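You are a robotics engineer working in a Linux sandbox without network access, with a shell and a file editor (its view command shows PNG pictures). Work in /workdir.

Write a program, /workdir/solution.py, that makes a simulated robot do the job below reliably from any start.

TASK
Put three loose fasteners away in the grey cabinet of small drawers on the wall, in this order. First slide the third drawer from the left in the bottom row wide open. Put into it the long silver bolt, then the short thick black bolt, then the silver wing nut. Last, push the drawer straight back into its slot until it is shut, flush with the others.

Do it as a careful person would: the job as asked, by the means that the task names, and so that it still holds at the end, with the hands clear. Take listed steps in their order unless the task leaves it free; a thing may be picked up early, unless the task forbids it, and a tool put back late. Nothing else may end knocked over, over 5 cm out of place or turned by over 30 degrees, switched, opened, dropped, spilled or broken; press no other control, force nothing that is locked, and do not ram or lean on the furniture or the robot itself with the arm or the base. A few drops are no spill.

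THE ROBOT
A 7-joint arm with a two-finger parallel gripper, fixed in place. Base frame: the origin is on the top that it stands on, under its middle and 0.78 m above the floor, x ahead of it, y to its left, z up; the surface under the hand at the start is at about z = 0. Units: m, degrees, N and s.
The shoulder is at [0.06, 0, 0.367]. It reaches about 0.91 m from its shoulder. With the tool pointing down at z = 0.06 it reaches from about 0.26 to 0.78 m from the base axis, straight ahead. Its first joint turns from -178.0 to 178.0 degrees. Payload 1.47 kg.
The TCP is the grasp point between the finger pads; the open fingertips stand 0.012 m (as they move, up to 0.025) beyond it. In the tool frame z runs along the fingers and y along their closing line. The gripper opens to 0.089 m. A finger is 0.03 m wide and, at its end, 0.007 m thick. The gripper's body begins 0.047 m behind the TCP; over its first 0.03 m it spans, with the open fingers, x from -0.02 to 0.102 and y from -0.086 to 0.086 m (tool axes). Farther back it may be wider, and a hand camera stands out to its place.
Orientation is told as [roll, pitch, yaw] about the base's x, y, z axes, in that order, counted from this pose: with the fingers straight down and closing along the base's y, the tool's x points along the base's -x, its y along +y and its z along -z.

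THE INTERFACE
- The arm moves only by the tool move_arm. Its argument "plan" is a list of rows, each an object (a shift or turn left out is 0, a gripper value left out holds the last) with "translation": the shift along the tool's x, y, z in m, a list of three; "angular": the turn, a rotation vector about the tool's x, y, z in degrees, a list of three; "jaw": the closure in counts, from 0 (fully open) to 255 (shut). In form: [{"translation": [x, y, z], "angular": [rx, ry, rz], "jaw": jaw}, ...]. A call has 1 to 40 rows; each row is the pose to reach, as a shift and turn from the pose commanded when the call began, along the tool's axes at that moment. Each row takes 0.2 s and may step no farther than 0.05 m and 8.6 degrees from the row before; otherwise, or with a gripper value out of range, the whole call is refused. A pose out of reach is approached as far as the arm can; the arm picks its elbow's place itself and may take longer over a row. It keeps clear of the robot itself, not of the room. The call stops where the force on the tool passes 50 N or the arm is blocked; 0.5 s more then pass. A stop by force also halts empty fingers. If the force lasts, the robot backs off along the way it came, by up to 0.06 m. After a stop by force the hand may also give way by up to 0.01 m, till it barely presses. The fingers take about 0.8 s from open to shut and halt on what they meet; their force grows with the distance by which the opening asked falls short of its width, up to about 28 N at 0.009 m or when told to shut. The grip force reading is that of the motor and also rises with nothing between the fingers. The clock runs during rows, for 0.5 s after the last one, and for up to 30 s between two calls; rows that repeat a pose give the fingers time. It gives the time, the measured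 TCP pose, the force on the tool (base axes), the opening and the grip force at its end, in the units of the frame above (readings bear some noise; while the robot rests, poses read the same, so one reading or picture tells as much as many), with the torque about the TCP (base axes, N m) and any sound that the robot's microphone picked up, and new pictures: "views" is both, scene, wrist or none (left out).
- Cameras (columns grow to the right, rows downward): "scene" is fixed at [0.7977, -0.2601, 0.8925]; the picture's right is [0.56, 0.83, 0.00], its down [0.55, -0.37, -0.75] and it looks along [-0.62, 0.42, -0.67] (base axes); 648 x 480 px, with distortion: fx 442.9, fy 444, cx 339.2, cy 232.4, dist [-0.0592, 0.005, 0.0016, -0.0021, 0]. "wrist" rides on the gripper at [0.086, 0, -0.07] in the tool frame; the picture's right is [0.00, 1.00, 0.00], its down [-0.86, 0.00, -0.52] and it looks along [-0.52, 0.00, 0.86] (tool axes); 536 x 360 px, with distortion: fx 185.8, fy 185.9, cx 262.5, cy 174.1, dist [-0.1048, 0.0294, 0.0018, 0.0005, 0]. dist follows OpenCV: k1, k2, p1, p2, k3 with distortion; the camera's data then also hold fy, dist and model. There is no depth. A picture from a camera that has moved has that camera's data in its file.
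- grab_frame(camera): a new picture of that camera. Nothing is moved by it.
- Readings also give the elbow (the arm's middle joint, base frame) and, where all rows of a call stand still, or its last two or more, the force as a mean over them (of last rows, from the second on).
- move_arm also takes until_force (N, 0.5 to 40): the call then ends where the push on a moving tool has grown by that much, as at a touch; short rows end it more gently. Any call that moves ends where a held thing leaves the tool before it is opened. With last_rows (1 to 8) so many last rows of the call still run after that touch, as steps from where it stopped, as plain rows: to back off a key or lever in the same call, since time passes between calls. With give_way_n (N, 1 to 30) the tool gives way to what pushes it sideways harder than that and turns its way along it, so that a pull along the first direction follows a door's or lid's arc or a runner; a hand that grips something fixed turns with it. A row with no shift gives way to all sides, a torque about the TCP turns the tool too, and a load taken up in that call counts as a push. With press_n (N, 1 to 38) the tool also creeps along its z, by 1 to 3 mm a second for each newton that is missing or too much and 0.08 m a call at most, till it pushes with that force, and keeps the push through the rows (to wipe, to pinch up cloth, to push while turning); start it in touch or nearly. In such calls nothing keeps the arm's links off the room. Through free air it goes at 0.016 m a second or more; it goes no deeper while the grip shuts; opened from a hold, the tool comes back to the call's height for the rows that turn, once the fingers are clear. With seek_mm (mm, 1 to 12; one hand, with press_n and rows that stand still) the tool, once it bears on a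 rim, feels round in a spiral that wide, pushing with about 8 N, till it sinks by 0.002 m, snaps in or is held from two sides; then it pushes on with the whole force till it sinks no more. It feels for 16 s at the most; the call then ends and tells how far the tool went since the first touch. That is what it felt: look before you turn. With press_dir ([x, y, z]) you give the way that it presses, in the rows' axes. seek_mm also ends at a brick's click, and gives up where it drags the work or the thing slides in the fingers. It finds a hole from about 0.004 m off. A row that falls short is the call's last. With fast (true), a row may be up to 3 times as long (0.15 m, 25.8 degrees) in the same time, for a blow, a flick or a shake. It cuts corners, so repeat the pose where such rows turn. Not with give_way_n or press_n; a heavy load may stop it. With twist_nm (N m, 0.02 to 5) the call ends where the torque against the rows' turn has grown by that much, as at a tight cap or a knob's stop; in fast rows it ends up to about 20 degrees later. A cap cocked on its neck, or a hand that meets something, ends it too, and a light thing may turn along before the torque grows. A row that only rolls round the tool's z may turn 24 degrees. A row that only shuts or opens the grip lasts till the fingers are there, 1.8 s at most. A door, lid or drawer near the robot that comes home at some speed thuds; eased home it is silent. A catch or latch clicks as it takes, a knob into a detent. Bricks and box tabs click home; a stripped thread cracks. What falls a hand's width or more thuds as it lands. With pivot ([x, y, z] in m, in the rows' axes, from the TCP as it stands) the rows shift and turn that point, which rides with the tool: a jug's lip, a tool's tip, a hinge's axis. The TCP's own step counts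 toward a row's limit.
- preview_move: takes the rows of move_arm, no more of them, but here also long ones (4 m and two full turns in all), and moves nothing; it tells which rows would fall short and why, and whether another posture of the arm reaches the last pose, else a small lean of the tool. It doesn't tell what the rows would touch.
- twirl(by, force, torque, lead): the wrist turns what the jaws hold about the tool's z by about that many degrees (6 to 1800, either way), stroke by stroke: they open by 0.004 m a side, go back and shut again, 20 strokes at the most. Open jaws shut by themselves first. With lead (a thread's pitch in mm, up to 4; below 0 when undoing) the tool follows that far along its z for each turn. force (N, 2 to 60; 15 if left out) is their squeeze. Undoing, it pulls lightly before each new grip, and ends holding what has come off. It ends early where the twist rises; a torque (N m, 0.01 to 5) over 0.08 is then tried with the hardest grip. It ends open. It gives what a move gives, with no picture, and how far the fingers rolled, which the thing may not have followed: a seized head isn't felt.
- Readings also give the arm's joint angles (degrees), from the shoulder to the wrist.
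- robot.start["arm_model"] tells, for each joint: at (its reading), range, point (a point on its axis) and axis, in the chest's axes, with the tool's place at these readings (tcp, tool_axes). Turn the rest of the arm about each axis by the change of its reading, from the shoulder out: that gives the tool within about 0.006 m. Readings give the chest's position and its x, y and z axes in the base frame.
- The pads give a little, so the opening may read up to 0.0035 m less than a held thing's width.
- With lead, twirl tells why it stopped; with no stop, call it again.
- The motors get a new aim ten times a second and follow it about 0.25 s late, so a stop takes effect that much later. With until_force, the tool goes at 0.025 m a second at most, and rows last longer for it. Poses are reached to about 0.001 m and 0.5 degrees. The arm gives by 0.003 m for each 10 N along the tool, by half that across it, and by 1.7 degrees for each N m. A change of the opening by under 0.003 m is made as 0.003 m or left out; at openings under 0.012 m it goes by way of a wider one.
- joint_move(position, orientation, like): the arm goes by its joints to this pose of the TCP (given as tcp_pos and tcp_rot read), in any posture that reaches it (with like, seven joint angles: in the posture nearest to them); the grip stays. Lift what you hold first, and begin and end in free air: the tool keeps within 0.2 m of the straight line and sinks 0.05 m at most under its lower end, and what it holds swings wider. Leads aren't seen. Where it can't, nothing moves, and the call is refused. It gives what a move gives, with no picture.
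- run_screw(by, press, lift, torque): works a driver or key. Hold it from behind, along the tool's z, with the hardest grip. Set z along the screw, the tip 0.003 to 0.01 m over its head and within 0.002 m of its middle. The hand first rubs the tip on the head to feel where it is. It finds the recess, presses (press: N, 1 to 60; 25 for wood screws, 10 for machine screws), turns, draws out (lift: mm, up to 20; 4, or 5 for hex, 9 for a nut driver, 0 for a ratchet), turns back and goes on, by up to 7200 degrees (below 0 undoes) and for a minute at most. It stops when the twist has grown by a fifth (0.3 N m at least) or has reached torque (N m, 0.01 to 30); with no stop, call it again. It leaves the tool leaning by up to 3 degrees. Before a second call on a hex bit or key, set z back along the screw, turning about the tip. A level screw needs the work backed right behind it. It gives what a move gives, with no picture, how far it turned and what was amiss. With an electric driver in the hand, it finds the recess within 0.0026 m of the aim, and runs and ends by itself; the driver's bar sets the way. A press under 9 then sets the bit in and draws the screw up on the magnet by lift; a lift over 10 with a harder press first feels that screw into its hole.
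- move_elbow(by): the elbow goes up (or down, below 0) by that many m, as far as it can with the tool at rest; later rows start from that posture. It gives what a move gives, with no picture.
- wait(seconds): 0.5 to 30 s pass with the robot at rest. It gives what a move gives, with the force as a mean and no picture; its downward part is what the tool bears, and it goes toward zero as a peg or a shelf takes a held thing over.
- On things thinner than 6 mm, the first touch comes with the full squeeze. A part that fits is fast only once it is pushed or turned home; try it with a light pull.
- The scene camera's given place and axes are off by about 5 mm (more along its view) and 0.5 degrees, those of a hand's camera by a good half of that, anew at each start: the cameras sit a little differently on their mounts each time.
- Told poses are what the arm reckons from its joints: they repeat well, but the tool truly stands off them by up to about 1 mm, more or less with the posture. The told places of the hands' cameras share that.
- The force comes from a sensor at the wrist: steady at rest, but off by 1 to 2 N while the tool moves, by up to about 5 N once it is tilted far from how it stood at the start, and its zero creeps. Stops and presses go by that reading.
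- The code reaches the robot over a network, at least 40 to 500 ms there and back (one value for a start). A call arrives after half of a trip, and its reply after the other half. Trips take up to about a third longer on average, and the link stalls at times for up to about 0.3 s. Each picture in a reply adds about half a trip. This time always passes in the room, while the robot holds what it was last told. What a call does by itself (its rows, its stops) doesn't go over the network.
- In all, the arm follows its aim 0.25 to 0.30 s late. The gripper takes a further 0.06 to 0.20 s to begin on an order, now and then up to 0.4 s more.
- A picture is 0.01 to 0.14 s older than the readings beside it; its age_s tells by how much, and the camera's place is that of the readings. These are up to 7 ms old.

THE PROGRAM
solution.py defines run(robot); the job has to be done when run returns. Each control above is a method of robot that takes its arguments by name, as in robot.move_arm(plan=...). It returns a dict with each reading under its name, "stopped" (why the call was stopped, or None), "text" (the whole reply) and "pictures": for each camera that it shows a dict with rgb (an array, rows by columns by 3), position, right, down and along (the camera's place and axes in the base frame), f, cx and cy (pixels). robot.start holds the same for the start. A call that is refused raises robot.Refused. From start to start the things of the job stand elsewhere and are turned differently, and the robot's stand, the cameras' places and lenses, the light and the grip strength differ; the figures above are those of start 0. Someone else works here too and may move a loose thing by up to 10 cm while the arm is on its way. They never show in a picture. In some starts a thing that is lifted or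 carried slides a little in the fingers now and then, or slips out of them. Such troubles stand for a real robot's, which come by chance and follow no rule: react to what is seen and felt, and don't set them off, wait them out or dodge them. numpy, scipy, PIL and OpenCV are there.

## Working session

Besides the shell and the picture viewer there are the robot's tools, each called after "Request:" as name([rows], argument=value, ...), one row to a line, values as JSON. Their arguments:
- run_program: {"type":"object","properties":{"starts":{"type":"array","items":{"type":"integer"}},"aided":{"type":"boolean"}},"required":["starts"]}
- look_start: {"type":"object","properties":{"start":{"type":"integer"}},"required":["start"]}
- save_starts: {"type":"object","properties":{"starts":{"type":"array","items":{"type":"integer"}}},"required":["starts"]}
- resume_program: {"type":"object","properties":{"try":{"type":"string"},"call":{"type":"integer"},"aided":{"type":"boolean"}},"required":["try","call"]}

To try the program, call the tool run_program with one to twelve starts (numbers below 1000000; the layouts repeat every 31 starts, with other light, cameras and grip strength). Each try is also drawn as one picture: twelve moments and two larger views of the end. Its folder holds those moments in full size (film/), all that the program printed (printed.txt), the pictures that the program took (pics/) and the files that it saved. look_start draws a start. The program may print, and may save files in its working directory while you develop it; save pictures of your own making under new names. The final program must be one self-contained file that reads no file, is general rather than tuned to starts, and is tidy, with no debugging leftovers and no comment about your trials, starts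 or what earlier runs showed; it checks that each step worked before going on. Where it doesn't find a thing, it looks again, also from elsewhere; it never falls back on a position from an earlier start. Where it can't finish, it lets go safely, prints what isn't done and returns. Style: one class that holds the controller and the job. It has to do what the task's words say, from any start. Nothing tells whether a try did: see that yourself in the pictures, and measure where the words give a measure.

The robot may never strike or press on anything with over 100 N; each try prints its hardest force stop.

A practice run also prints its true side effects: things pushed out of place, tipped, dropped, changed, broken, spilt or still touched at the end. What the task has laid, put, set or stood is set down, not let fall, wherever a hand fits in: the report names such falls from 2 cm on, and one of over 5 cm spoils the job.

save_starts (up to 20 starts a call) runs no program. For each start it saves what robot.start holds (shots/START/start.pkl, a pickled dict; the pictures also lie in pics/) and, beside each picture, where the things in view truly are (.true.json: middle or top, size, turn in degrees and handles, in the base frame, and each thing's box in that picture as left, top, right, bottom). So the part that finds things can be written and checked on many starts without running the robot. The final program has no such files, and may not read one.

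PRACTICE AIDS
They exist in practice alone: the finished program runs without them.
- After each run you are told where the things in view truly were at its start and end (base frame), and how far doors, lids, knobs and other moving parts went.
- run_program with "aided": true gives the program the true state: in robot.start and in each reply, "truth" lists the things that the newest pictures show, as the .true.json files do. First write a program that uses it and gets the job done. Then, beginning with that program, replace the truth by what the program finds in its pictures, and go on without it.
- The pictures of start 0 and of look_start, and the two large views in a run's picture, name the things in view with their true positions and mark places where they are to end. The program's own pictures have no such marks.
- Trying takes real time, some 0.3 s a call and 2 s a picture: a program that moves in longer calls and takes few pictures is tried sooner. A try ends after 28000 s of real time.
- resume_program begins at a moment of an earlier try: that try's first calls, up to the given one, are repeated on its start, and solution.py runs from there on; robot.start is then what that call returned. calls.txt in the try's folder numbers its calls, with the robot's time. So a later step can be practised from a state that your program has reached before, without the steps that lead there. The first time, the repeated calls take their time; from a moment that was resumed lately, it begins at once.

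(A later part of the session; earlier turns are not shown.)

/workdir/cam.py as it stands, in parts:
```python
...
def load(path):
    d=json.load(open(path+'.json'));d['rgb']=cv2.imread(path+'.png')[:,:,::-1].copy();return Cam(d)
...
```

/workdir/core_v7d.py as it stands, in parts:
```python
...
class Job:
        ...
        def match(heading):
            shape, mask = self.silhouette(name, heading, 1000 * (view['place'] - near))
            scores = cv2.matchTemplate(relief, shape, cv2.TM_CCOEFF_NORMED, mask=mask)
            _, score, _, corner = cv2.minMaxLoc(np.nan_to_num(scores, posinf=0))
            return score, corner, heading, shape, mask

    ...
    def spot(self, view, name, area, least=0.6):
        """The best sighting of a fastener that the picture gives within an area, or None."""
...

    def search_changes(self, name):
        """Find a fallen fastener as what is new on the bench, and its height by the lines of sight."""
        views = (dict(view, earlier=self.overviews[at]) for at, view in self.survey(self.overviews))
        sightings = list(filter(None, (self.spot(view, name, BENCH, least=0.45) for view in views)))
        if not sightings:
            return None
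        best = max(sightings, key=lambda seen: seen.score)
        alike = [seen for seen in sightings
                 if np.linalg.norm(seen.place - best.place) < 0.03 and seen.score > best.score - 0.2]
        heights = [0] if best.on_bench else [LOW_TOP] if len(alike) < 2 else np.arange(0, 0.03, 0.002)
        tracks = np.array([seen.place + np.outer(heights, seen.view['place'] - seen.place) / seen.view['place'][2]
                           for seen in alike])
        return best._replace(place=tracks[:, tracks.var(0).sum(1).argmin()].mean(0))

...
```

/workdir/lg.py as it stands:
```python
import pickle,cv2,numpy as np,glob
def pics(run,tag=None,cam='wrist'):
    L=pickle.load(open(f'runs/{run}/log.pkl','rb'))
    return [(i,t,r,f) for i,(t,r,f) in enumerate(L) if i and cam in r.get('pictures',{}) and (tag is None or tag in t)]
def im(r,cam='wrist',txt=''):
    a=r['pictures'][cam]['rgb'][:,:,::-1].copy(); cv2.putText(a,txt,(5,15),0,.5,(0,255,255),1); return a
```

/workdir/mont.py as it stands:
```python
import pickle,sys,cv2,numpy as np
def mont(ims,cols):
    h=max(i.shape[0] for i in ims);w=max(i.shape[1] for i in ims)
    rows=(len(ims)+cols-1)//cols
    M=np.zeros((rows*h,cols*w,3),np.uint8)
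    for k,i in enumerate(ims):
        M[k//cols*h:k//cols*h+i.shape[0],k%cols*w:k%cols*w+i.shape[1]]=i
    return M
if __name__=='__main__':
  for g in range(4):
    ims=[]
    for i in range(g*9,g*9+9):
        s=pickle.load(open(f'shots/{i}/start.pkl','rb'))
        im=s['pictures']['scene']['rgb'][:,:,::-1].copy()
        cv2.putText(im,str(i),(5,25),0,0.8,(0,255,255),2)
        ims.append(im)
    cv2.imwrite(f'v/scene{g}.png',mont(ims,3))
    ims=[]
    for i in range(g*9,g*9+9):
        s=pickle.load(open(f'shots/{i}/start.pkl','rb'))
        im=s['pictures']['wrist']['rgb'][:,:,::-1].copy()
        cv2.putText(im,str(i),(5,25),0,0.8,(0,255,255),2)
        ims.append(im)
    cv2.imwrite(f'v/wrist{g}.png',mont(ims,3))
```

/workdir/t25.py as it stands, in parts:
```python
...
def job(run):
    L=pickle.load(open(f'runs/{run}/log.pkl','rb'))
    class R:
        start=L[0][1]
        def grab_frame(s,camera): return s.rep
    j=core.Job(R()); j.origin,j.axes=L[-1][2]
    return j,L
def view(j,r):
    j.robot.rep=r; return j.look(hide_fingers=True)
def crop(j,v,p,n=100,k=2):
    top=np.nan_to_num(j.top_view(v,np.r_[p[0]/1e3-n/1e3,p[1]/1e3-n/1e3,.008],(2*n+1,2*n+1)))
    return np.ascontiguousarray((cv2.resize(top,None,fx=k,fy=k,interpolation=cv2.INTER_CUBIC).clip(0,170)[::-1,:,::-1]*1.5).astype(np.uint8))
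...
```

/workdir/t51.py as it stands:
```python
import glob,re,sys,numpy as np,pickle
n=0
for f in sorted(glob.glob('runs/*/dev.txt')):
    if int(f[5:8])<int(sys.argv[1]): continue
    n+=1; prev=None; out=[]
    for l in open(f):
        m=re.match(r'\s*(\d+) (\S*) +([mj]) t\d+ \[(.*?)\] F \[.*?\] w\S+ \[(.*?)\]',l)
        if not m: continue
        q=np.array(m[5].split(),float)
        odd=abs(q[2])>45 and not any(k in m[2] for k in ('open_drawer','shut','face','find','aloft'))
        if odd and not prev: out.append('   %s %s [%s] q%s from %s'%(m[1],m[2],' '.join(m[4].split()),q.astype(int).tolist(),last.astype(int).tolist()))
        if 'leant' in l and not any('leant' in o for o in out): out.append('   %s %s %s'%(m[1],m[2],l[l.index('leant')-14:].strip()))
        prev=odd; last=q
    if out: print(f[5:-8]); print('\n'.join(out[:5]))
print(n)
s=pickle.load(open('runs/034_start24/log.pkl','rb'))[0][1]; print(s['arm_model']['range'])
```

Request:
run_program(starts=[24,6,27,9,21,26], aided=true)

```text
start 24: the program ran to its end; ended at 366 s after 165 calls; force stops 0; side effects: big bolt was dropped, not set down; wing nut was dropped, not set down; hex bolt was dropped, not set down; picture: runs/035_start24/film.png
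truly, at the start (base frame, m): bottom third small parts cabinet drawer middle [0.601, -0.369, 0.249], slid to 0.0 (shut 0.0, open 0.125); bolt middle [0.033, -0.204, 0.009], turned 59.0 degrees; black bolt middle [0.064, -0.315, 0.008], turned -4.0 degrees; wing nut middle [0.014, -0.443, 0.01], turned -35.0 degrees
truly, at the end (base frame, m): bottom third small parts cabinet drawer middle [0.601, -0.369, 0.249], slid to 0.0 (shut 0.0, open 0.125); black bolt middle [0.568, -0.368, 0.24], turned 180.0 degrees; second third small parts cabinet drawer middle [0.601, -0.369, 0.395], slid to 0.0 (shut 0.0, open 0.125); third third small parts cabinet drawer middle [0.601, -0.369, 0.322], slid to 0.0 (shut 0.0, open 0.125); bath lid middle [0.492, -0.51, 0.196], turned -90.0 degrees; second second small parts cabinet drawer middle [0.601, -0.272, 0.395], slid to 0.0 (shut 0.0, open 0.125); second right small parts cabinet drawer middle [0.601, -0.466, 0.395], slid to 0.0 (shut 0.0, open 0.125); third second small parts cabinet drawer middle [0.601, -0.272, 0.322], slid to 0.0 (shut 0.0, open 0.125); third right small parts cabinet drawer middle [0.601, -0.466, 0.322], slid to 0.0 (shut 0.0, open 0.125); top third small parts cabinet drawer middle [0.601, -0.369, 0.468], slid to 0.0 (shut 0.0, open 0.125); top second small parts cabinet drawer middle [0.601, -0.272, 0.468], slid to 0.0 (shut 0.0, open 0.125); top right small parts cabinet drawer middle [0.601, -0.466, 0.468], slid to 0.0 (shut 0.0, open 0.125); bottom second small parts cabinet drawer middle [0.601, -0.272, 0.249], slid to 0.0 (shut 0.0, open 0.125); bottom right small parts cabinet drawer middle [0.601, -0.466, 0.249], slid to 0.0 (shut 0.0, open 0.125); second left small parts cabinet drawer middle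 [0.601, -0.175, 0.395], slid to 0.0 (shut 0.0, open 0.125); third left small parts cabinet drawer middle [0.601, -0.175, 0.322], slid to 0.0 (shut 0.0, open 0.125)
truly, parts that move: bottom third small parts cabinet drawer slides from 0 (shut) to 125 (open) mm: 0 at the start, 0 to 124.8 on the way, 0 at the end; top second small parts cabinet drawer slides from 0 (shut) to 125 (open) mm: 0 at the start, 0 to 0 on the way, 0 at the end; top third small parts cabinet drawer slides from 0 (shut) to 125 (open) mm: 0 at the start, 0 to 0 on the way, 0 at the end; top left small parts cabinet drawer slides from 0 (shut) to 125 (open) mm: 0 at the start, 0 to 0 on the way, 0 at the end; second second small parts cabinet drawer slides from 0 (shut) to 125 (open) mm: 0 at the start, 0 to 0 on the way, 0 at the end; second third small parts cabinet drawer slides from 0 (shut) to 125 (open) mm: 0 at the start, 0 to 0 on the way, 0 at the end; second left small parts cabinet drawer slides from 0 (shut) to 125 (open) mm: 0 at the start, 0 to 0 on the way, 0 at the end; top right small parts cabinet drawer slides from 0 (shut) to 125 (open) mm: 0 at the start, 0 to 0 on the way, 0 at the end

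start 6: the program ran to its end; ended at 327 s after 159 calls; force stops 0; side effects: none; picture: runs/035_start6/film.png
truly, at the start (base frame, m): bottom third small parts cabinet drawer middle [-0.058, 0.792, 0.249], slid to 0.0 (shut 0.0, open 0.125); bolt middle [0.526, 0.458, 0.009], turned 63.0 degrees; black bolt middle [0.234, 0.353, 0.008], turned 28.0 degrees; wing nut middle [0.505, 0.529, 0.01], turned -102.0 degrees; top left small parts cabinet drawer middle [-0.195, 0.654, 0.468], slid to 0.0 (shut 0.0, open 0.125); drill lever middle [-0.099, 0.375, 0.263], turned to -0.0 degrees (shut 0.0, open 72.0); second left small parts cabinet drawer middle [-0.195, 0.654, 0.395], slid to 0.0 (shut 0.0, open 0.125); third left small parts cabinet drawer middle [-0.195, 0.654, 0.322], slid to 0.0 (shut 0.0, open 0.125); top second small parts cabinet drawer middle [-0.127, 0.723, 0.468], slid to 0.0 (shut 0.0, open 0.125); second second small parts cabinet drawer middle [-0.127, 0.723, 0.395], slid to 0.0 (shut 0.0, open 0.125); drill switch middle [-0.134, 0.346, 0.192], turned to 0.0 degrees (shut 0.0, open 24.0); bottom left small parts cabinet drawer middle [-0.195, 0.654, 0.249], slid to 0.0 (shut 0.0, open 0.125); third second small parts cabinet drawer middle [-0.127, 0.723, 0.322], slid to 0.0 (shut 0.0, open 0.125); top third small parts cabinet drawer middle [-0.058, 0.792, 0.468], slid to 0.0 (shut 0.0, open 0.125); bottom second small parts cabinet drawer middle [-0.127, 0.723, 0.249], slid to 0.0 (shut 0.0, open 0.125); drill chuck middle [-0.156, 0.368, 0.117], turned to 0.0 degrees (shut 0.0, open 360.0)
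truly, at the end (base frame, m): bottom third small parts cabinet drawer middle [0.029, 0.704, 0.249], slid to 0.1237 (shut 0.0, open 0.125); bolt middle [0.021, 0.719, 0.24], turned -48.0 degrees; bottom third small parts cabinet drawer inside top [0.028, 0.705, 0.232], turned 45.0 degrees; black bolt middle [0.117, 0.581, 0.026], turned 142.0 degrees; wing nut middle [0.505, 0.529, 0.01], turned -102.0 degrees; digital scale tare button middle [0.192, 0.487, 0.019], slid to -0.0 (shut 0.0, open 0.002); steel gear middle [0.237, 0.562, 0.009], turned 45.0 degrees; job card middle [0.339, 0.629, 0.001], turned 39.0 degrees; brass pulley middle [0.187, 0.612, 0.011], turned 45.0 degrees; inspection stamp middle [0.226, 0.679, 0.031], turned 68.0 degrees; measuring jug middle [0.454, 0.766, 0.065], turned -5.0 degrees; ink pad middle [0.29, 0.749, 0.008], turned 45.0 degrees; digital scale middle [0.092, 0.509, 0.009], turned 45.0 degrees; ultrasonic bath timer knob middle [0.211, 0.77, 0.032], turned to 0.0 degrees (shut 0.0, open 270.0)
truly, parts that move: bottom third small parts cabinet drawer slides from 0 (shut) to 125 (open) mm: 0 at the start, 0 to 124.8 on the way, 123.7 at the end; top left small parts cabinet drawer slides from 0 (shut) to 125 (open) mm: 0 at the start, 0 to 0 on the way, 0 at the end; drill lever turns from 0 (shut) to 72 (open) degrees: -0 at the start, -0 to -0 on the way, -0 at the end; second left small parts cabinet drawer slides from 0 (shut) to 125 (open) mm: 0 at the start, 0 to 0 on the way, 0 at the end; third left small parts cabinet drawer slides from 0 (shut) to 125 (open) mm: 0 at the start, 0 to 0 on the way, 0 at the end; top second small parts cabinet drawer slides from 0 (shut) to 125 (open) mm: 0 at the start, 0 to 0 on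 the way, 0 at the end; second second small parts cabinet drawer slides from 0 (shut) to 125 (open) mm: 0 at the start, 0 to 0 on the way, 0 at the end; drill switch turns from 0 (shut) to 24 (open) degrees: 0 at the start, 0 to 0 on the way, 0 at the end
Stopped: the black bolt was not found. Not done: put away the black bolt, put away the wing nut, shut the drawer.

start 27: the program ran to its end; ended at 402 s after 205 calls; force stops 0; side effects: greasy gear was pushed out of place; picture: runs/035_start27/film.png
truly, at the start (base frame, m): bottom third small parts cabinet drawer middle [0.518, 0.551, 0.249], slid to 0.0 (shut 0.0, open 0.125); bolt middle [0.529, 0.069, 0.009], turned -64.0 degrees; black bolt middle [0.595, 0.059, 0.008], turned -89.0 degrees; wing nut middle [0.606, -0.055, 0.01], turned -75.0 degrees; drill lever middle [0.195, 0.286, 0.263], turned to -0.0 degrees (shut 0.0, open 72.0)
truly, at the end (base frame, m): bottom third small parts cabinet drawer middle [0.518, 0.551, 0.249], slid to 0.0 (shut 0.0, open 0.125); bolt middle [0.522, 0.565, 0.239], turned 87.0 degrees; bottom third small parts cabinet drawer inside top [0.518, 0.552, 0.232], turned 0.0 degrees; black bolt middle [0.518, 0.511, 0.24], turned -90.0 degrees; second third small parts cabinet drawer middle [0.518, 0.551, 0.395], slid to 0.0 (shut 0.0, open 0.125); third third small parts cabinet drawer middle [0.518, 0.551, 0.322], slid to 0.0 (shut 0.0, open 0.125); bath lid middle [0.66, 0.442, 0.196], turned 0.0 degrees; second right small parts cabinet drawer middle [0.615, 0.551, 0.395], slid to 0.0 (shut 0.0, open 0.125); third right small parts cabinet drawer middle [0.615, 0.551, 0.322], slid to 0.0 (shut 0.0, open 0.125); second second small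 parts cabinet drawer middle [0.421, 0.551, 0.395], slid to 0.0 (shut 0.0, open 0.125); third second small parts cabinet drawer middle [0.421, 0.551, 0.322], slid to 0.0 (shut 0.0, open 0.125); top third small parts cabinet drawer middle [0.518, 0.551, 0.468], slid to 0.0 (shut 0.0, open 0.125); top right small parts cabinet drawer middle [0.615, 0.551, 0.468], slid to 0.0 (shut 0.0, open 0.125); top second small parts cabinet drawer middle [0.421, 0.551, 0.468], slid to 0.0 (shut 0.0, open 0.125); bottom right small parts cabinet drawer middle [0.615, 0.551, 0.249], slid to 0.0 (shut 0.0, open 0.125); bottom second small parts cabinet drawer middle [0.421, 0.551, 0.249], slid to 0.0 (shut 0.0, open 0.125)
truly, parts that move: bottom third small parts cabinet drawer slides from 0 (shut) to 125 (open) mm: 0 at the start, 0 to 124.8 on the way, 0 at the end; drill lever turns from 0 (shut) to 72 (open) degrees: -0 at the start, -0 to -0 on the way, -0 at the end; top left small parts cabinet drawer slides from 0 (shut) to 125 (open) mm: 0 at the start, 0 to 0 on the way, 0 at the end; top second small parts cabinet drawer slides from 0 (shut) to 125 (open) mm: 0 at the start, 0 to 0 on the way, 0 at the end; top third small parts cabinet drawer slides from 0 (shut) to 125 (open) mm: 0 at the start, 0 to 0 on the way, 0 at the end; second left small parts cabinet drawer slides from 0 (shut) to 125 (open) mm: 0 at the start, 0 to 0 on the way, 0 at the end; second second small parts cabinet drawer slides from 0 (shut) to 125 (open) mm: 0 at the start, 0 to 0 on the way, 0 at the end; second third small parts cabinet drawer slides from 0 (shut) to 125 (open) mm: 0 at the start, 0 to 0 on the way, 0 at the end

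start 9: the program ran to its end; ended at 278 s after 138 calls; force stops 0; side effects: wing nut was dropped, not set down; hex bolt was dropped, not set down; big bolt was dropped, not set down; picture: runs/035_start9/film.png
truly, at the start (base frame, m): bottom third small parts cabinet drawer middle [0.519, 0.551, 0.249], slid to 0.0 (shut 0.0, open 0.125); bolt middle [0.444, 0.048, 0.009], turned -133.0 degrees; black bolt middle [0.421, -0.058, 0.008], turned -52.0 degrees; wing nut middle [0.752, -0.099, 0.01], turned -58.0 degrees; drill lever middle [0.195, 0.286, 0.263], turned to -0.0 degrees (shut 0.0, open 72.0)
truly, at the end (base frame, m): digital scale tare button middle [0.48, 0.159, 0.019], slid to -0.0 (shut 0.0, open 0.002); steel gear middle [0.565, 0.18, 0.009], turned 0.0 degrees; job card middle [0.685, 0.155, 0.001], turned -6.0 degrees; brass pulley middle [0.565, 0.25, 0.011], turned 0.0 degrees; inspection stamp middle [0.64, 0.27, 0.031], turned 23.0 degrees; measuring jug middle [0.862, 0.171, 0.065], turned -50.0 degrees; ink pad middle [0.735, 0.275, 0.008], turned 0.0 degrees; digital scale middle [0.425, 0.245, 0.009], turned 0.0 degrees; ultrasonic bath timer knob middle [0.694, 0.346, 0.032], turned to 0.0 degrees (shut 0.0, open 270.0)
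truly, parts that move: bottom third small parts cabinet drawer slides from 0 (shut) to 125 (open) mm: 0 at the start, 0 to 124.8 on the way, 123.5 at the end; drill lever turns from 0 (shut) to 72 (open) degrees: -0 at the start, -0 to -0 on the way, -0 at the end; top left small parts cabinet drawer slides from 0 (shut) to 125 (open) mm: 0 at the start, 0 to 0 on the way, 0 at the end; top second small parts cabinet drawer slides from 0 (shut) to 125 (open) mm: 0 at the start, 0 to 0 on the way, 0 at the end; second left small parts cabinet drawer slides from 0 (shut) to 125 (open) mm: 0 at the start, 0 to 0 on the way, 0 at the end; top third small parts cabinet drawer slides from 0 (shut) to 125 (open) mm: 0 at the start, 0 to 0 on the way, 0 at the end; second second small parts cabinet drawer slides from 0 (shut) to 125 (open) mm: 0 at the start, 0 to 0 on the way, 0 at the end; second third small parts cabinet drawer slides from 0 (shut) to 125 (open) mm: 0 at the start, 0 to 0 on the way, 0 at the end
Stopped: the wing nut was not found. Not done: put away the wing nut, shut the drawer.

start 21: the program ran to its end; ended at 215 s after 105 calls; force stops 0; side effects: passed stamp tipped; passed stamp was pushed out of place; picture: runs/035_start21/film.png
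truly, at the start (base frame, m): bottom third small parts cabinet drawer middle [0.721, 0.129, 0.249], slid to 0.0 (shut 0.0, open 0.125); bolt middle [0.487, -0.322, 0.009], turned 146.0 degrees; black bolt middle [0.516, -0.504, 0.008], turned -89.0 degrees; wing nut middle [0.585, -0.442, 0.01], turned 1.0 degrees
truly, at the end (base frame, m): bottom third small parts cabinet drawer middle [0.633, 0.041, 0.249], slid to 0.1241 (shut 0.0, open 0.125); bolt middle [0.646, 0.054, 0.237], turned -135.0 degrees; bottom third small parts cabinet drawer inside top [0.634, 0.043, 0.232], turned -45.0 degrees; black bolt middle [0.642, -0.144, 0.008], turned 17.0 degrees; wing nut middle [0.585, -0.442, 0.01], turned 1.0 degrees; digital scale tare button middle [0.417, -0.121, 0.019], slid to -0.0 (shut 0.0, open 0.002); steel gear middle [0.492, -0.166, 0.009], turned -45.0 degrees; job card middle [0.559, -0.268, 0.001], turned -51.0 degrees; brass pulley middle [0.541, -0.116, 0.011], turned -45.0 degrees; measuring jug middle [0.695, -0.383, 0.065], turned -95.0 degrees; ink pad middle [0.679, -0.22, 0.008], turned -45.0 degrees; digital scale middle [0.438, -0.021, 0.009], turned -45.0 degrees; inspection stamp middle [0.613, -0.104, 0.011], turned -7.0 degrees; ultrasonic bath timer knob middle [0.7, -0.14, 0.032], turned to 0.0 degrees (shut 0.0, open 270.0)
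truly, parts that move: bottom third small parts cabinet drawer slides from 0 (shut) to 125 (open) mm: 0 at the start, 0 to 124.8 on the way, 124.1 at the end; top second small parts cabinet drawer slides from 0 (shut) to 125 (open) mm: 0 at the start, 0 to 0 on the way, 0 at the end; top left small parts cabinet drawer slides from 0 (shut) to 125 (open) mm: 0 at the start, 0 to 0 on the way, 0 at the end; top third small parts cabinet drawer slides from 0 (shut) to 125 (open) mm: 0 at the start, 0 to 0 on the way, 0 at the end; second second small parts cabinet drawer slides from 0 (shut) to 125 (open) mm: 0 at the start, 0 to 0 on the way, 0 at the end; second left small parts cabinet drawer slides from 0 (shut) to 125 (open) mm: 0 at the start, 0 to 0 on the way, 0 at the end; second third small parts cabinet drawer slides from 0 (shut) to 125 (open) mm: 0 at the start, 0 to 0 on the way, 0 at the end; top right small parts cabinet drawer slides from 0 (shut) to 125 (open) mm: 0 at the start, 0 to 0 on the way, 0 at the end
Stopped: the black bolt was not found. Not done: put away the black bolt, put away the wing nut, shut the drawer.

start 26: the program ran to its end; ended at 278 s after 127 calls; force stops 0; side effects: none; picture: runs/035_start26/film.png
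truly, at the start (base frame, m): bottom third small parts cabinet drawer middle [0.685, 0.094, 0.249], slid to 0.0 (shut 0.0, open 0.125); bolt middle [0.282, -0.264, 0.009], turned -19.0 degrees; bottom third small parts cabinet drawer inside top [0.687, 0.095, 0.232], turned -45.0 degrees; black bolt middle [0.494, -0.374, 0.008], turned -151.0 degrees; wing nut middle [0.529, -0.482, 0.01], turned -94.0 degrees
truly, at the end (base frame, m): bottom third small parts cabinet drawer middle [0.597, 0.006, 0.249], slid to 0.1244 (shut 0.0, open 0.125); bolt middle [0.607, 0.014, 0.237], turned -136.0 degrees; bottom third small parts cabinet drawer inside top [0.599, 0.007, 0.232], turned -45.0 degrees; black bolt middle [0.622, -0.179, 0.008], turned 25.0 degrees; wing nut middle [0.529, -0.482, 0.01], turned -94.0 degrees; digital scale tare button middle [0.381, -0.156, 0.019], slid to -0.0 (shut 0.0, open 0.002); steel gear middle [0.454, -0.202, 0.009], turned -43.0 degrees; job card middle [0.523, -0.304, 0.001], turned -51.0 degrees; brass pulley middle [0.506, -0.152, 0.011], turned -45.0 degrees; inspection stamp middle [0.581, -0.195, 0.031], turned -10.0 degrees; measuring jug middle [0.66, -0.418, 0.065], turned -95.0 degrees; ink pad middle [0.643, -0.254, 0.008], turned -45.0 degrees; digital scale middle [0.403, -0.056, 0.009], turned -45.0 degrees; ultrasonic bath timer knob middle [0.664, -0.175, 0.032], turned to 0.0 degrees (shut 0.0, open 270.0)
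truly, parts that move: bottom third small parts cabinet drawer slides from 0 (shut) to 125 (open) mm: 0 at the start, 0 to 124.8 on the way, 124.4 at the end; top second small parts cabinet drawer slides from 0 (shut) to 125 (open) mm: 0 at the start, 0 to 0 on the way, 0 at the end; top left small parts cabinet drawer slides from 0 (shut) to 125 (open) mm: 0 at the start, 0 to 0 on the way, 0 at the end; top third small parts cabinet drawer slides from 0 (shut) to 125 (open) mm: 0 at the start, 0 to 0 on the way, 0 at the end; second second small parts cabinet drawer slides from 0 (shut) to 125 (open) mm: 0 at the start, 0 to 0 on the way, 0 at the end; second left small parts cabinet drawer slides from 0 (shut) to 125 (open) mm: 0 at the start, 0 to 0 on the way, 0 at the end; second third small parts cabinet drawer slides from 0 (shut) to 125 (open) mm: 0 at the start, 0 to 0 on the way, 0 at the end; top right small parts cabinet drawer slides from 0 (shut) to 125 (open) mm: 0 at the start, 0 to 0 on the way, 0 at the end
Stopped: the black bolt was not found. Not done: put away the black bolt, put away the wing nut, shut the drawer.
```

```bash
cd /workdir; python3 rep2.py 035 1100; python3 t51.py 35 | cut -c1-180; head -3 runs/035_start6/dev.txt | cut -c1-160; for s in 6 21 26 9; do echo == $s; grep -E "SPOT.*CH|CHANGE" runs/035_start$s/dev.txt | tail -4 | cut -c1-260; done
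```

```text
== 035_start21
gain0 l@36(144,-417 h12 o36 z25 HELD9.6) 
 DROP@46 long bolt [ 46. -297. 283.] l@51(-133,-398 h0 o36 z25 HELD9.6) gain590 b@72(304,-523 h318 o44 z24 HELD18.7) 
 DROP@82 black bolt [ 80. -314. 294.] true [137, -181, 8] h62 t60 noCH

== 035_start24
gain0 l@36(-168,-498 h330 o36 z28 HELD10.0) 
 DROP@46 long bolt [ -49. -324. 283.] true [-107, -293, 24] h254 t119 l@62(-109,-289 h252 o36 z43 HELD10.0) gain621 b@82(-52,-469 h264 o44 z24 HELD18.8) 
 DROP@92 black bolt [ -25. -348. 253.] b@97(-13,-503 h252 o44 z24 HELD18.8) gain813 w@118(76,-519 h234 o36 z25 HELD12.4) 
 DROP@128 wing nut [ 25. -333. 280.] true [24, -332, 10] h85 t0 w@144(23,-343 h267 o18 z26 HELD12.4) gain390

== 035_start26
gain0 SLIP@44 pick>lift [-25.7 -466. 142.2] l@36(-26,-466 h207 o36 z25) l@48(-15,-446 h219 o36 z25 HELD9.5) 
 DROP@58 long bolt [ -2. -271. 316.] true [146, -281, 6] h-22 t175 l@74(141,-280 h342 o18 z27 HELD9.5) gain523 b@94(195,-397 h255 o44 z24 HELD18.7) 
 DROP@104 black bolt [ 60. -288. 285.] true [148, -170, 8] h70 t0 noCH

== 035_start27
gain0 l@37(11,-416 h297 o36 z24 HELD9.6) 
 DROP@47 long bolt [ 3. -283. 297.] true [38, -276, 7] h174 t60 l@63(16,-279 h345 o23 z25 HELD9.9) gain498 b@83(77,-425 h273 o44 z23 HELD19.2) 
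 DROP@93 black bolt [ 20. -288. 295.] b@98(-95,-391 h249 o44 z23 HELD18.9) gain727 w@119(86,-538 h285 o36 z24 HELD12.5) SLIP@128 carry>carry [39.1 -384.2 252.] w@132(51,-421 h285 o36 z24 HELD12.5) SLIP@141 carry>carry [15.4 -296.3 285.6] true [-229, -318, 5] h-109 t114 w@156(40,-330 h258 o52 z22 HELD37.1) w@184(-224,-328 h246 o24 z30 HELD8.8) gain1140

== 035_start6
gain0 l@33(191,-576 h198 o36 z24) l@46(126,-516 h12 o36 z24 HELD9.7) 
 DROP@56 long bolt [ 29. -304. 299.] true [-204, -262, 9] h-69 t15 l@72(-201,-253 h291 o18 z43) true [-205, -262, 9] h-74 t0 l@100(-198,-261 h288 o18 z25 HELD9.7) gain493 b@126(-106,-447 h351 o44 z24 HELD19.2) 
 DROP@136 black bolt [ -44. -326. 264.] true [-25, -205, 26] h97 t120 noCH

== 035_start9
gain0 l@33(-77,-440 h228 o36 z24 HELD9.9) 
 DROP@43 long bolt [ -13. -272. 314.] l@48(5,-410 h306 o36 z25 HELD9.9) gain560 b@69(-98,-541 h306 o44 z24 HELD18.7) 
 DROP@79 black bolt [ -42. -368. 262.] b@84(96,-437 h273 o44 z24 HELD18.7) gain830 w@105(233,-582 h303 o36 z24 HELD12.3) 
 DROP@115 wing nut [ 33. -284. 317.] true [-126, -111, 5] h-52 t114 noCH
035_start6
   1 find_cabinet ) the forearm leant on something, up to 4 N
6
[[-175.0, 175.0], [-116.0, 118.0], [-175.0, 175.0], [-3.0, 181.0], [-175.0, 175.0], [-95.0, 178.0], [-175.0, 175.0]]
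  1 find_cabinet             m t2 [-142.3  440.1  535. ] F [-0.3  0.2  0. ] w88.7 [ 63  10  59  76  -8  99 -59] g0 stopped in row 4: the arm was blocked (arm ne
    GRID 0.37 err [ 19.5 -19.2] yaw 0.00
  3 find_cabinet>turn_aloft  j t10 [ 35.1 437.9 588.2] F [ 0.   1.4 -0.1] w88.7 [  92  -28    1  113    1   63 -165] g0  
== 6
    SPOT black bolt CH None  2 []
    SPOT black bolt CH None  2 []
    SPOT black bolt CH None  1 []
    CHANGE black bolt None  [('black', [-25, -205, 26], 97, 120)]
== 21
    SPOT black bolt CH None  1 []
    SPOT black bolt CH None  1 []
    SPOT black bolt CH None  1 []
    CHANGE black bolt None  [('black', [137, -181, 8], 62, 60)]
== 26
    SPOT black bolt CH None  3 [('b', 0.42, [106, -225])]
    SPOT black bolt CH None  3 [('b', 0.33, [109, -225])]
    SPOT black bolt CH None  1 []
    CHANGE black bolt None  [('black', [148, -170, 8], 70, 0)]
== 9
    SPOT wing nut CH None  1 []
    SPOT wing nut CH None  0 []
    SPOT wing nut CH None  0 []
    CHANGE wing nut None  [('wing ', [-126, -111, 5], -52, 114)]
```

```bash
cd /workdir && cat > t52.py <<'E'
import glob,re,sys,numpy as np
n=0; seen=set(); S=set()
for f in sorted(glob.glob('runs/*/dev.txt')):
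    if int(f[5:8])<9: continue
    T=open(f).read()
    if 'open_drawer' not in T: continue
    n+=1; st=f.split('start')[1].split('/')[0]; S.add(st); out=[]
    for l in T.split('\n'):
        m=re.match(r'\s*(\d+) (\S*) +([mj]) t\d+ \[(.*?)\]',l)
        if m and 'left the tool' in l: out.append('%s[%s]'%(m[2].split('>')[-1],' '.join('%.0f'%float(x) for x in m[4].split())))
    if out: print(f[5:-8],'D' if 'DROP' in T else ' ',*out)
print(n,len(S))
E
python3 t52.py; python3 - <<'E'
import pickle,numpy as np
L=pickle.load(open('/workdir/runs/035_start6/log.pkl','rb'))
s=L[0][1]; print(s['tcp_pos'],s['tcp_rot'],s['joint angles'],s['elbow']); print(L[1][1]['text'][:900])
E
```

```text
009_start20   carry[19 -408 214]
009_start24   pick[-165 -499 123]
011_start30   set_down[0 -76 296]
012_start2   carry[25 -397 216]
012_start4   carry[3 -294 313]
013_start13 D lift[-127 -513 145] lift[-125 -553 145]
014_start17   carry[-30 -389 263]
014_start23   lift[37 -531 119]
015_start26 D lift[-28 -467 135]
016_start26 D lift[52 -439 126]
028_start179   carry[-75 -398 225]
030_start158 D carry[87 -520 172]
030_start17 D lift[75 -232 118]
030_start173 D lift[206 -545 107] lift[83 -294 119]
030_start20 D lift[56 -250 104]
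030_start29 D lift[29 -466 148]
030_start30 D carry[-110 -464 198] lift[102 -294 133] lift[108 -270 118]
033_start22 D lift[-82 -420 132]
033_start26 D lift[106 -350 149]
033_start27 D lift[13 -417 150]
034_start173   lift[19 -552 70]
034_start18   lift[-80 -580 60]
034_start24   set_down[1 -77 298]
035_start26 D lift[-26 -466 142]
035_start27 D carry[39 -384 252] carry[15 -296 286]
78 40
[-0.1419, 0.4407, 0.4798] [0.0, 0.0, -0.1] [103.0, 2.4, 11.9, 89.0, -0.5, 88.6, -64.9] [0.035, 0.0599, 0.6581]
time_s: 2.2
tcp_pos: [-0.1423, 0.4401, 0.535]
tcp_rot: [0.3, 0.2, 0.0]
contact_force: [-0.3, 0.2, 0.0]
torque: [-0.04, -0.04, -0.01]
width: 0.0887
gripper_force: 0.1
joint angles: [63.4, 9.5, 58.9, 75.9, -8.2, 98.7, -59.4]
elbow: [0.0529, 0.0871, 0.6521]
joints allow a turn about the tool's z of: [80.0, -140.0]
the forearm leant on something, up to 4 N
chest position: [0.0001, 0.0, 0.367]
chest axes: [[1.0, 0.0, 0.0], [0.0, 1.0, 0.0], [0.0, 0.0, 1.0]]
stops so far: 1
stopped in row 4: the arm was blocked (arm near the robot's body); the commanded pose is now the measured one
```

Request:
look_start(start=6)

```text
time_s: 0.0
tcp_pos: [-0.1419, 0.4407, 0.4798]
tcp_rot: [0.0, 0.0, -0.1]
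contact_force: [0.0, 0.0, 0.0]
torque: [0.0, 0.0, 0.0]
width: 0.0887
gripper_force: 0.1
joint angles: [103.0, 2.4, 11.9, 89.0, -0.5, 88.6, -64.9]
elbow: [0.035, 0.0599, 0.6581]
chest position: [0.0001, 0.0, 0.367]
chest axes: [[1.0, 0.0, 0.0], [0.0, 1.0, 0.0], [0.0, 0.0, 1.0]]
pictures: runs/036_start6/pics/000_scene.png, runs/036_start6/pics/000_wrist.png
```

View /workdir/runs/036_start6/pics/000_scene.png

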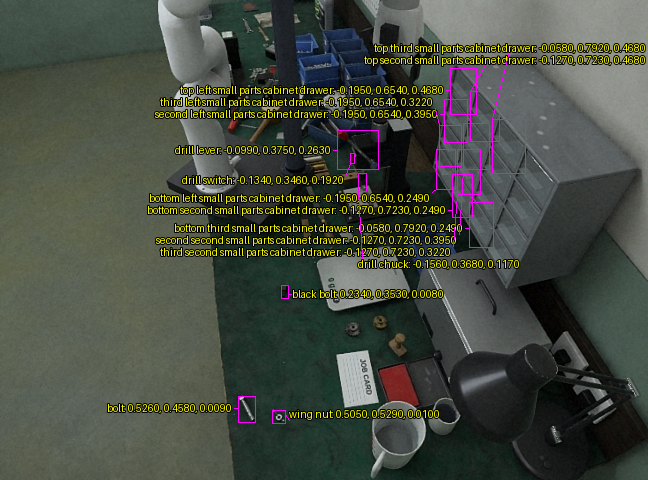

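```bash
cd /workdir && python3 - <<'E'
import pickle,glob,numpy as np,json
R={}
for f in glob.glob('shots/*/start.pkl'):
    n=int(f.split('/')[1]); R[n]=pickle.load(open(f,'rb'))
for f in glob.glob('runs/*/log.pkl'):
    n=int(f.split('start')[1].split('/')[0]); s=pickle.load(open(f,'rb'))[0][1]
    if s['time_s']==0: R.setdefault(n,s)
for n in sorted(R,key=lambda n:-R[n]['joint angles'][0])[:16]:
    s=R[n]; p=np.array(s['tcp_pos']); print(n,n%31,p.round(3),'az %.0f r %.2f'%(np.degrees(np.arctan2(p[1],p[0]-.06)),np.hypot(p[1],p[0]-.06)),np.round(s['joint angles']).astype(int))
print(len(R),sorted(round(R[n]['tcp_pos'][2],2) for n in R))
E
grep -n -i "post\|mast" t*.py e*.py edit*.py | head -5
```

```text
6 6 [-0.142  0.441  0.48 ] az 115 r 0.48 [103   2  12  89   0  89 -65]
4 4 [0.43  0.172 0.552] az 25 r 0.41 [  99  -20  -56   88  -17  103 -139]
19 19 [0.461 0.041 0.518] az 6 r 0.40 [  87  -31  -56   97  -26  101 -150]
15 15 [0.439 0.029 0.573] az 4 r 0.38 [  87  -30  -53   87  -25  110 -151]
158 3 [0.096 0.453 0.528] az 85 r 0.45 [ 79  -1   7  85   0  96 -95]
22 22 [0.364 0.143 0.596] az 25 r 0.34 [  77  -24  -34   89  -14  110 -140]
9 9 [0.32  0.026 0.607] az 6 r 0.26 [  73  -41  -30   94  -22  120 -142]
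39 8 [0.135 0.368 0.583] az 79 r 0.38 [  71  -12    6   87    1  105 -103]
12 12 [0.304 0.1   0.528] az 22 r 0.26 [  65  -42  -22  115  -15  105 -136]
17 17 [0.296 0.122 0.596] az 27 r 0.27 [  63  -33  -19   99  -11  113 -137]
11 11 [0.169 0.336 0.609] az 72 r 0.35 [  62  -14    7   83    2  110 -110]
18 18 [0.3   0.114 0.502] az 25 r 0.27 [  61  -42  -20  121  -14  100 -136]
3 3 [0.283 0.151 0.521] az 34 r 0.27 [  53  -37  -11  117   -6  100 -137]
0 0 [0.268 0.286 0.591] az 54 r 0.35 [  46  -16    6   88    2  107 -128]
37 6 [0.296 0.283 0.605] az 50 r 0.37 [  43  -11    6   81    1  110 -131]
34 3 [0.283 0.31  0.514] az 54 r 0.38 [  41  -16   10  103    3   94 -129]
45 [0.48, 0.5, 0.5, 0.51, 0.51, 0.51, 0.51, 0.52, 0.52, 0.52, 0.52, 0.52, 0.52, 0.53, 0.53, 0.53, 0.53, 0.53, 0.55, 0.55, 0.56, 0.56, 0.56, 0.56, 0.57, 0.57, 0.58, 0.58, 0.58, 0.58, 0.59, 0.59, 0.59, 0.59, 0.59, 0.59, 0.6, 0.6, 0.6, 0.6, 0.6, 0.61, 0.61, 0.61, 0.61]
t31.py:35:    F=j.posture(np.array([0,-.18,.36]),j.facing(15))
t32.py:12:        F=j.posture(np.array([0,y,.36]),j.facing(15)); F0=np.degrees(F[0])
t33.py:4:# start posture -> look postures
t33.py:25:    P={'face':j.posture(np.array([0,-.2,.36]),j.facing(25)),'over':j.posture(*j.over_drawer())}
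t33.py:29:            if p: P[n+str(i)]=j.posture(*p)
```

```bash
cd /workdir && awk '/SLIP|left the tool/{c++} c>=2' runs/035_start27/dev.txt | grep -E "SPOT|CHANGE|PICK|HELD" | head -14 | cut -c1-250; cat > t53.py <<'E'
from t25 import *
ims=[]
for run,n,name,p in (('035_start27',156,'wing nut',(40,-320)),('035_start27',156,'wing nut',(-229,-318)),('035_start6',999,'black bolt',(-25,-205)),('035_start21',999,'black bolt',(137,-181)),('035_start26',999,'black bolt',(148,-170))):
    j,L=job(run); N=list(core.FASTENERS); j.loose=N[N.index(name):]
    OV=[view(j,r) for t,r,f in L[1:] if r.get('pictures') and t==''][:3]
    V=[view(j,r) for t,r,f in L[1:n+1] if r.get('pictures') and 'search_changes' in t][-3:]
    k=0 if p[0]<50 else 1
    ims+=[crop(j,OV[k],p,n=55,k=2),crop(j,V[k],p,n=55,k=2)]
    print(run,[ (lambda s:s and (round(s.score,2),(s.place*1e3).round().tolist(),round(np.degrees(s.heading))))(j.spot(dict(v,earlier=o),name,np.array([[-.35,-.64],[.48,-.15]]),least=.3)) for v,o in zip(V,OV)])
cv2.imwrite('v/a.png',mont(ims,4))
E
python3 t53.py
```

```text
    SPOT wing nut  None  4 []
    SPOT wing nut  None  2 []
    SPOT wing nut  None  4 [('w', 0.39, [209, -372])]
    SPOT wing nut CH (array([-223., -318.]), 75) err side -5.8 along -0.3 dh 4 3 [('w', 0.67, [-223, -318])]
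    SPOT wing nut CH (array([  35., -322.]), 123) err side -263.8 along 4.6 dh 52 4 [('w', 0.7, [35, -322]), ('w', 0.64, [-218, -320])]
    SPOT wing nut CH (array([-227., -333.]), 144) err side -1.8 along 14.7 dh 73 3 [('w', 0.58, [-227, -333])]
    CHANGE wing nut [  35. -322.    0.] err side -263.8 along 4.6 dh 52 [('wing ', [-229, -318, 5], -109, 114)]
    PICK wing nut [  40. -330.   25.] 258 open 52
    HELD True 37.1
    SPOT wing nut  None  5 []
    SPOT wing nut  None  2 []
    SPOT wing nut  None  4 []
    SPOT wing nut CH (array([-222., -318.]), 72) err side -6.8 along -0.3 dh 1 3 [('w', 0.59, [47, -412]), ('w', 0.61, [-222, -318])]
    SPOT wing nut CH (array([-217., -320.]), 66) err side -11.8 along 1.7 dh -5 4 [('w', 0.5, [33, -407]), ('w', 0.62, [-217, -320])]
035_start27 [(np.float64(0.67), [-223.0, -318.0, 0.0], 75), (np.float64(0.7), [35.0, -322.0, 0.0], 123), (np.float64(0.58), [-227.0, -333.0, 0.0], 144)]
035_start27 [(np.float64(0.67), [-223.0, -318.0, 0.0], 75), (np.float64(0.7), [35.0, -322.0, 0.0], 123), (np.float64(0.58), [-227.0, -333.0, 0.0], 144)]
035_start6 [(np.float64(0.94), [-19.0, -188.0, 0.0], 96), (np.float64(0.93), [-27.0, -188.0, 0.0], 102), None]
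035_start21 [(np.float64(0.4), [142.0, -184.0, 0.0], 42), (np.float64(0.62), [128.0, -183.0, 0.0], 129), None]
035_start26 [(np.float64(0.59), [135.0, -180.0, 0.0], 63), (np.float64(0.72), [149.0, -191.0, 0.0], 270), None]
```

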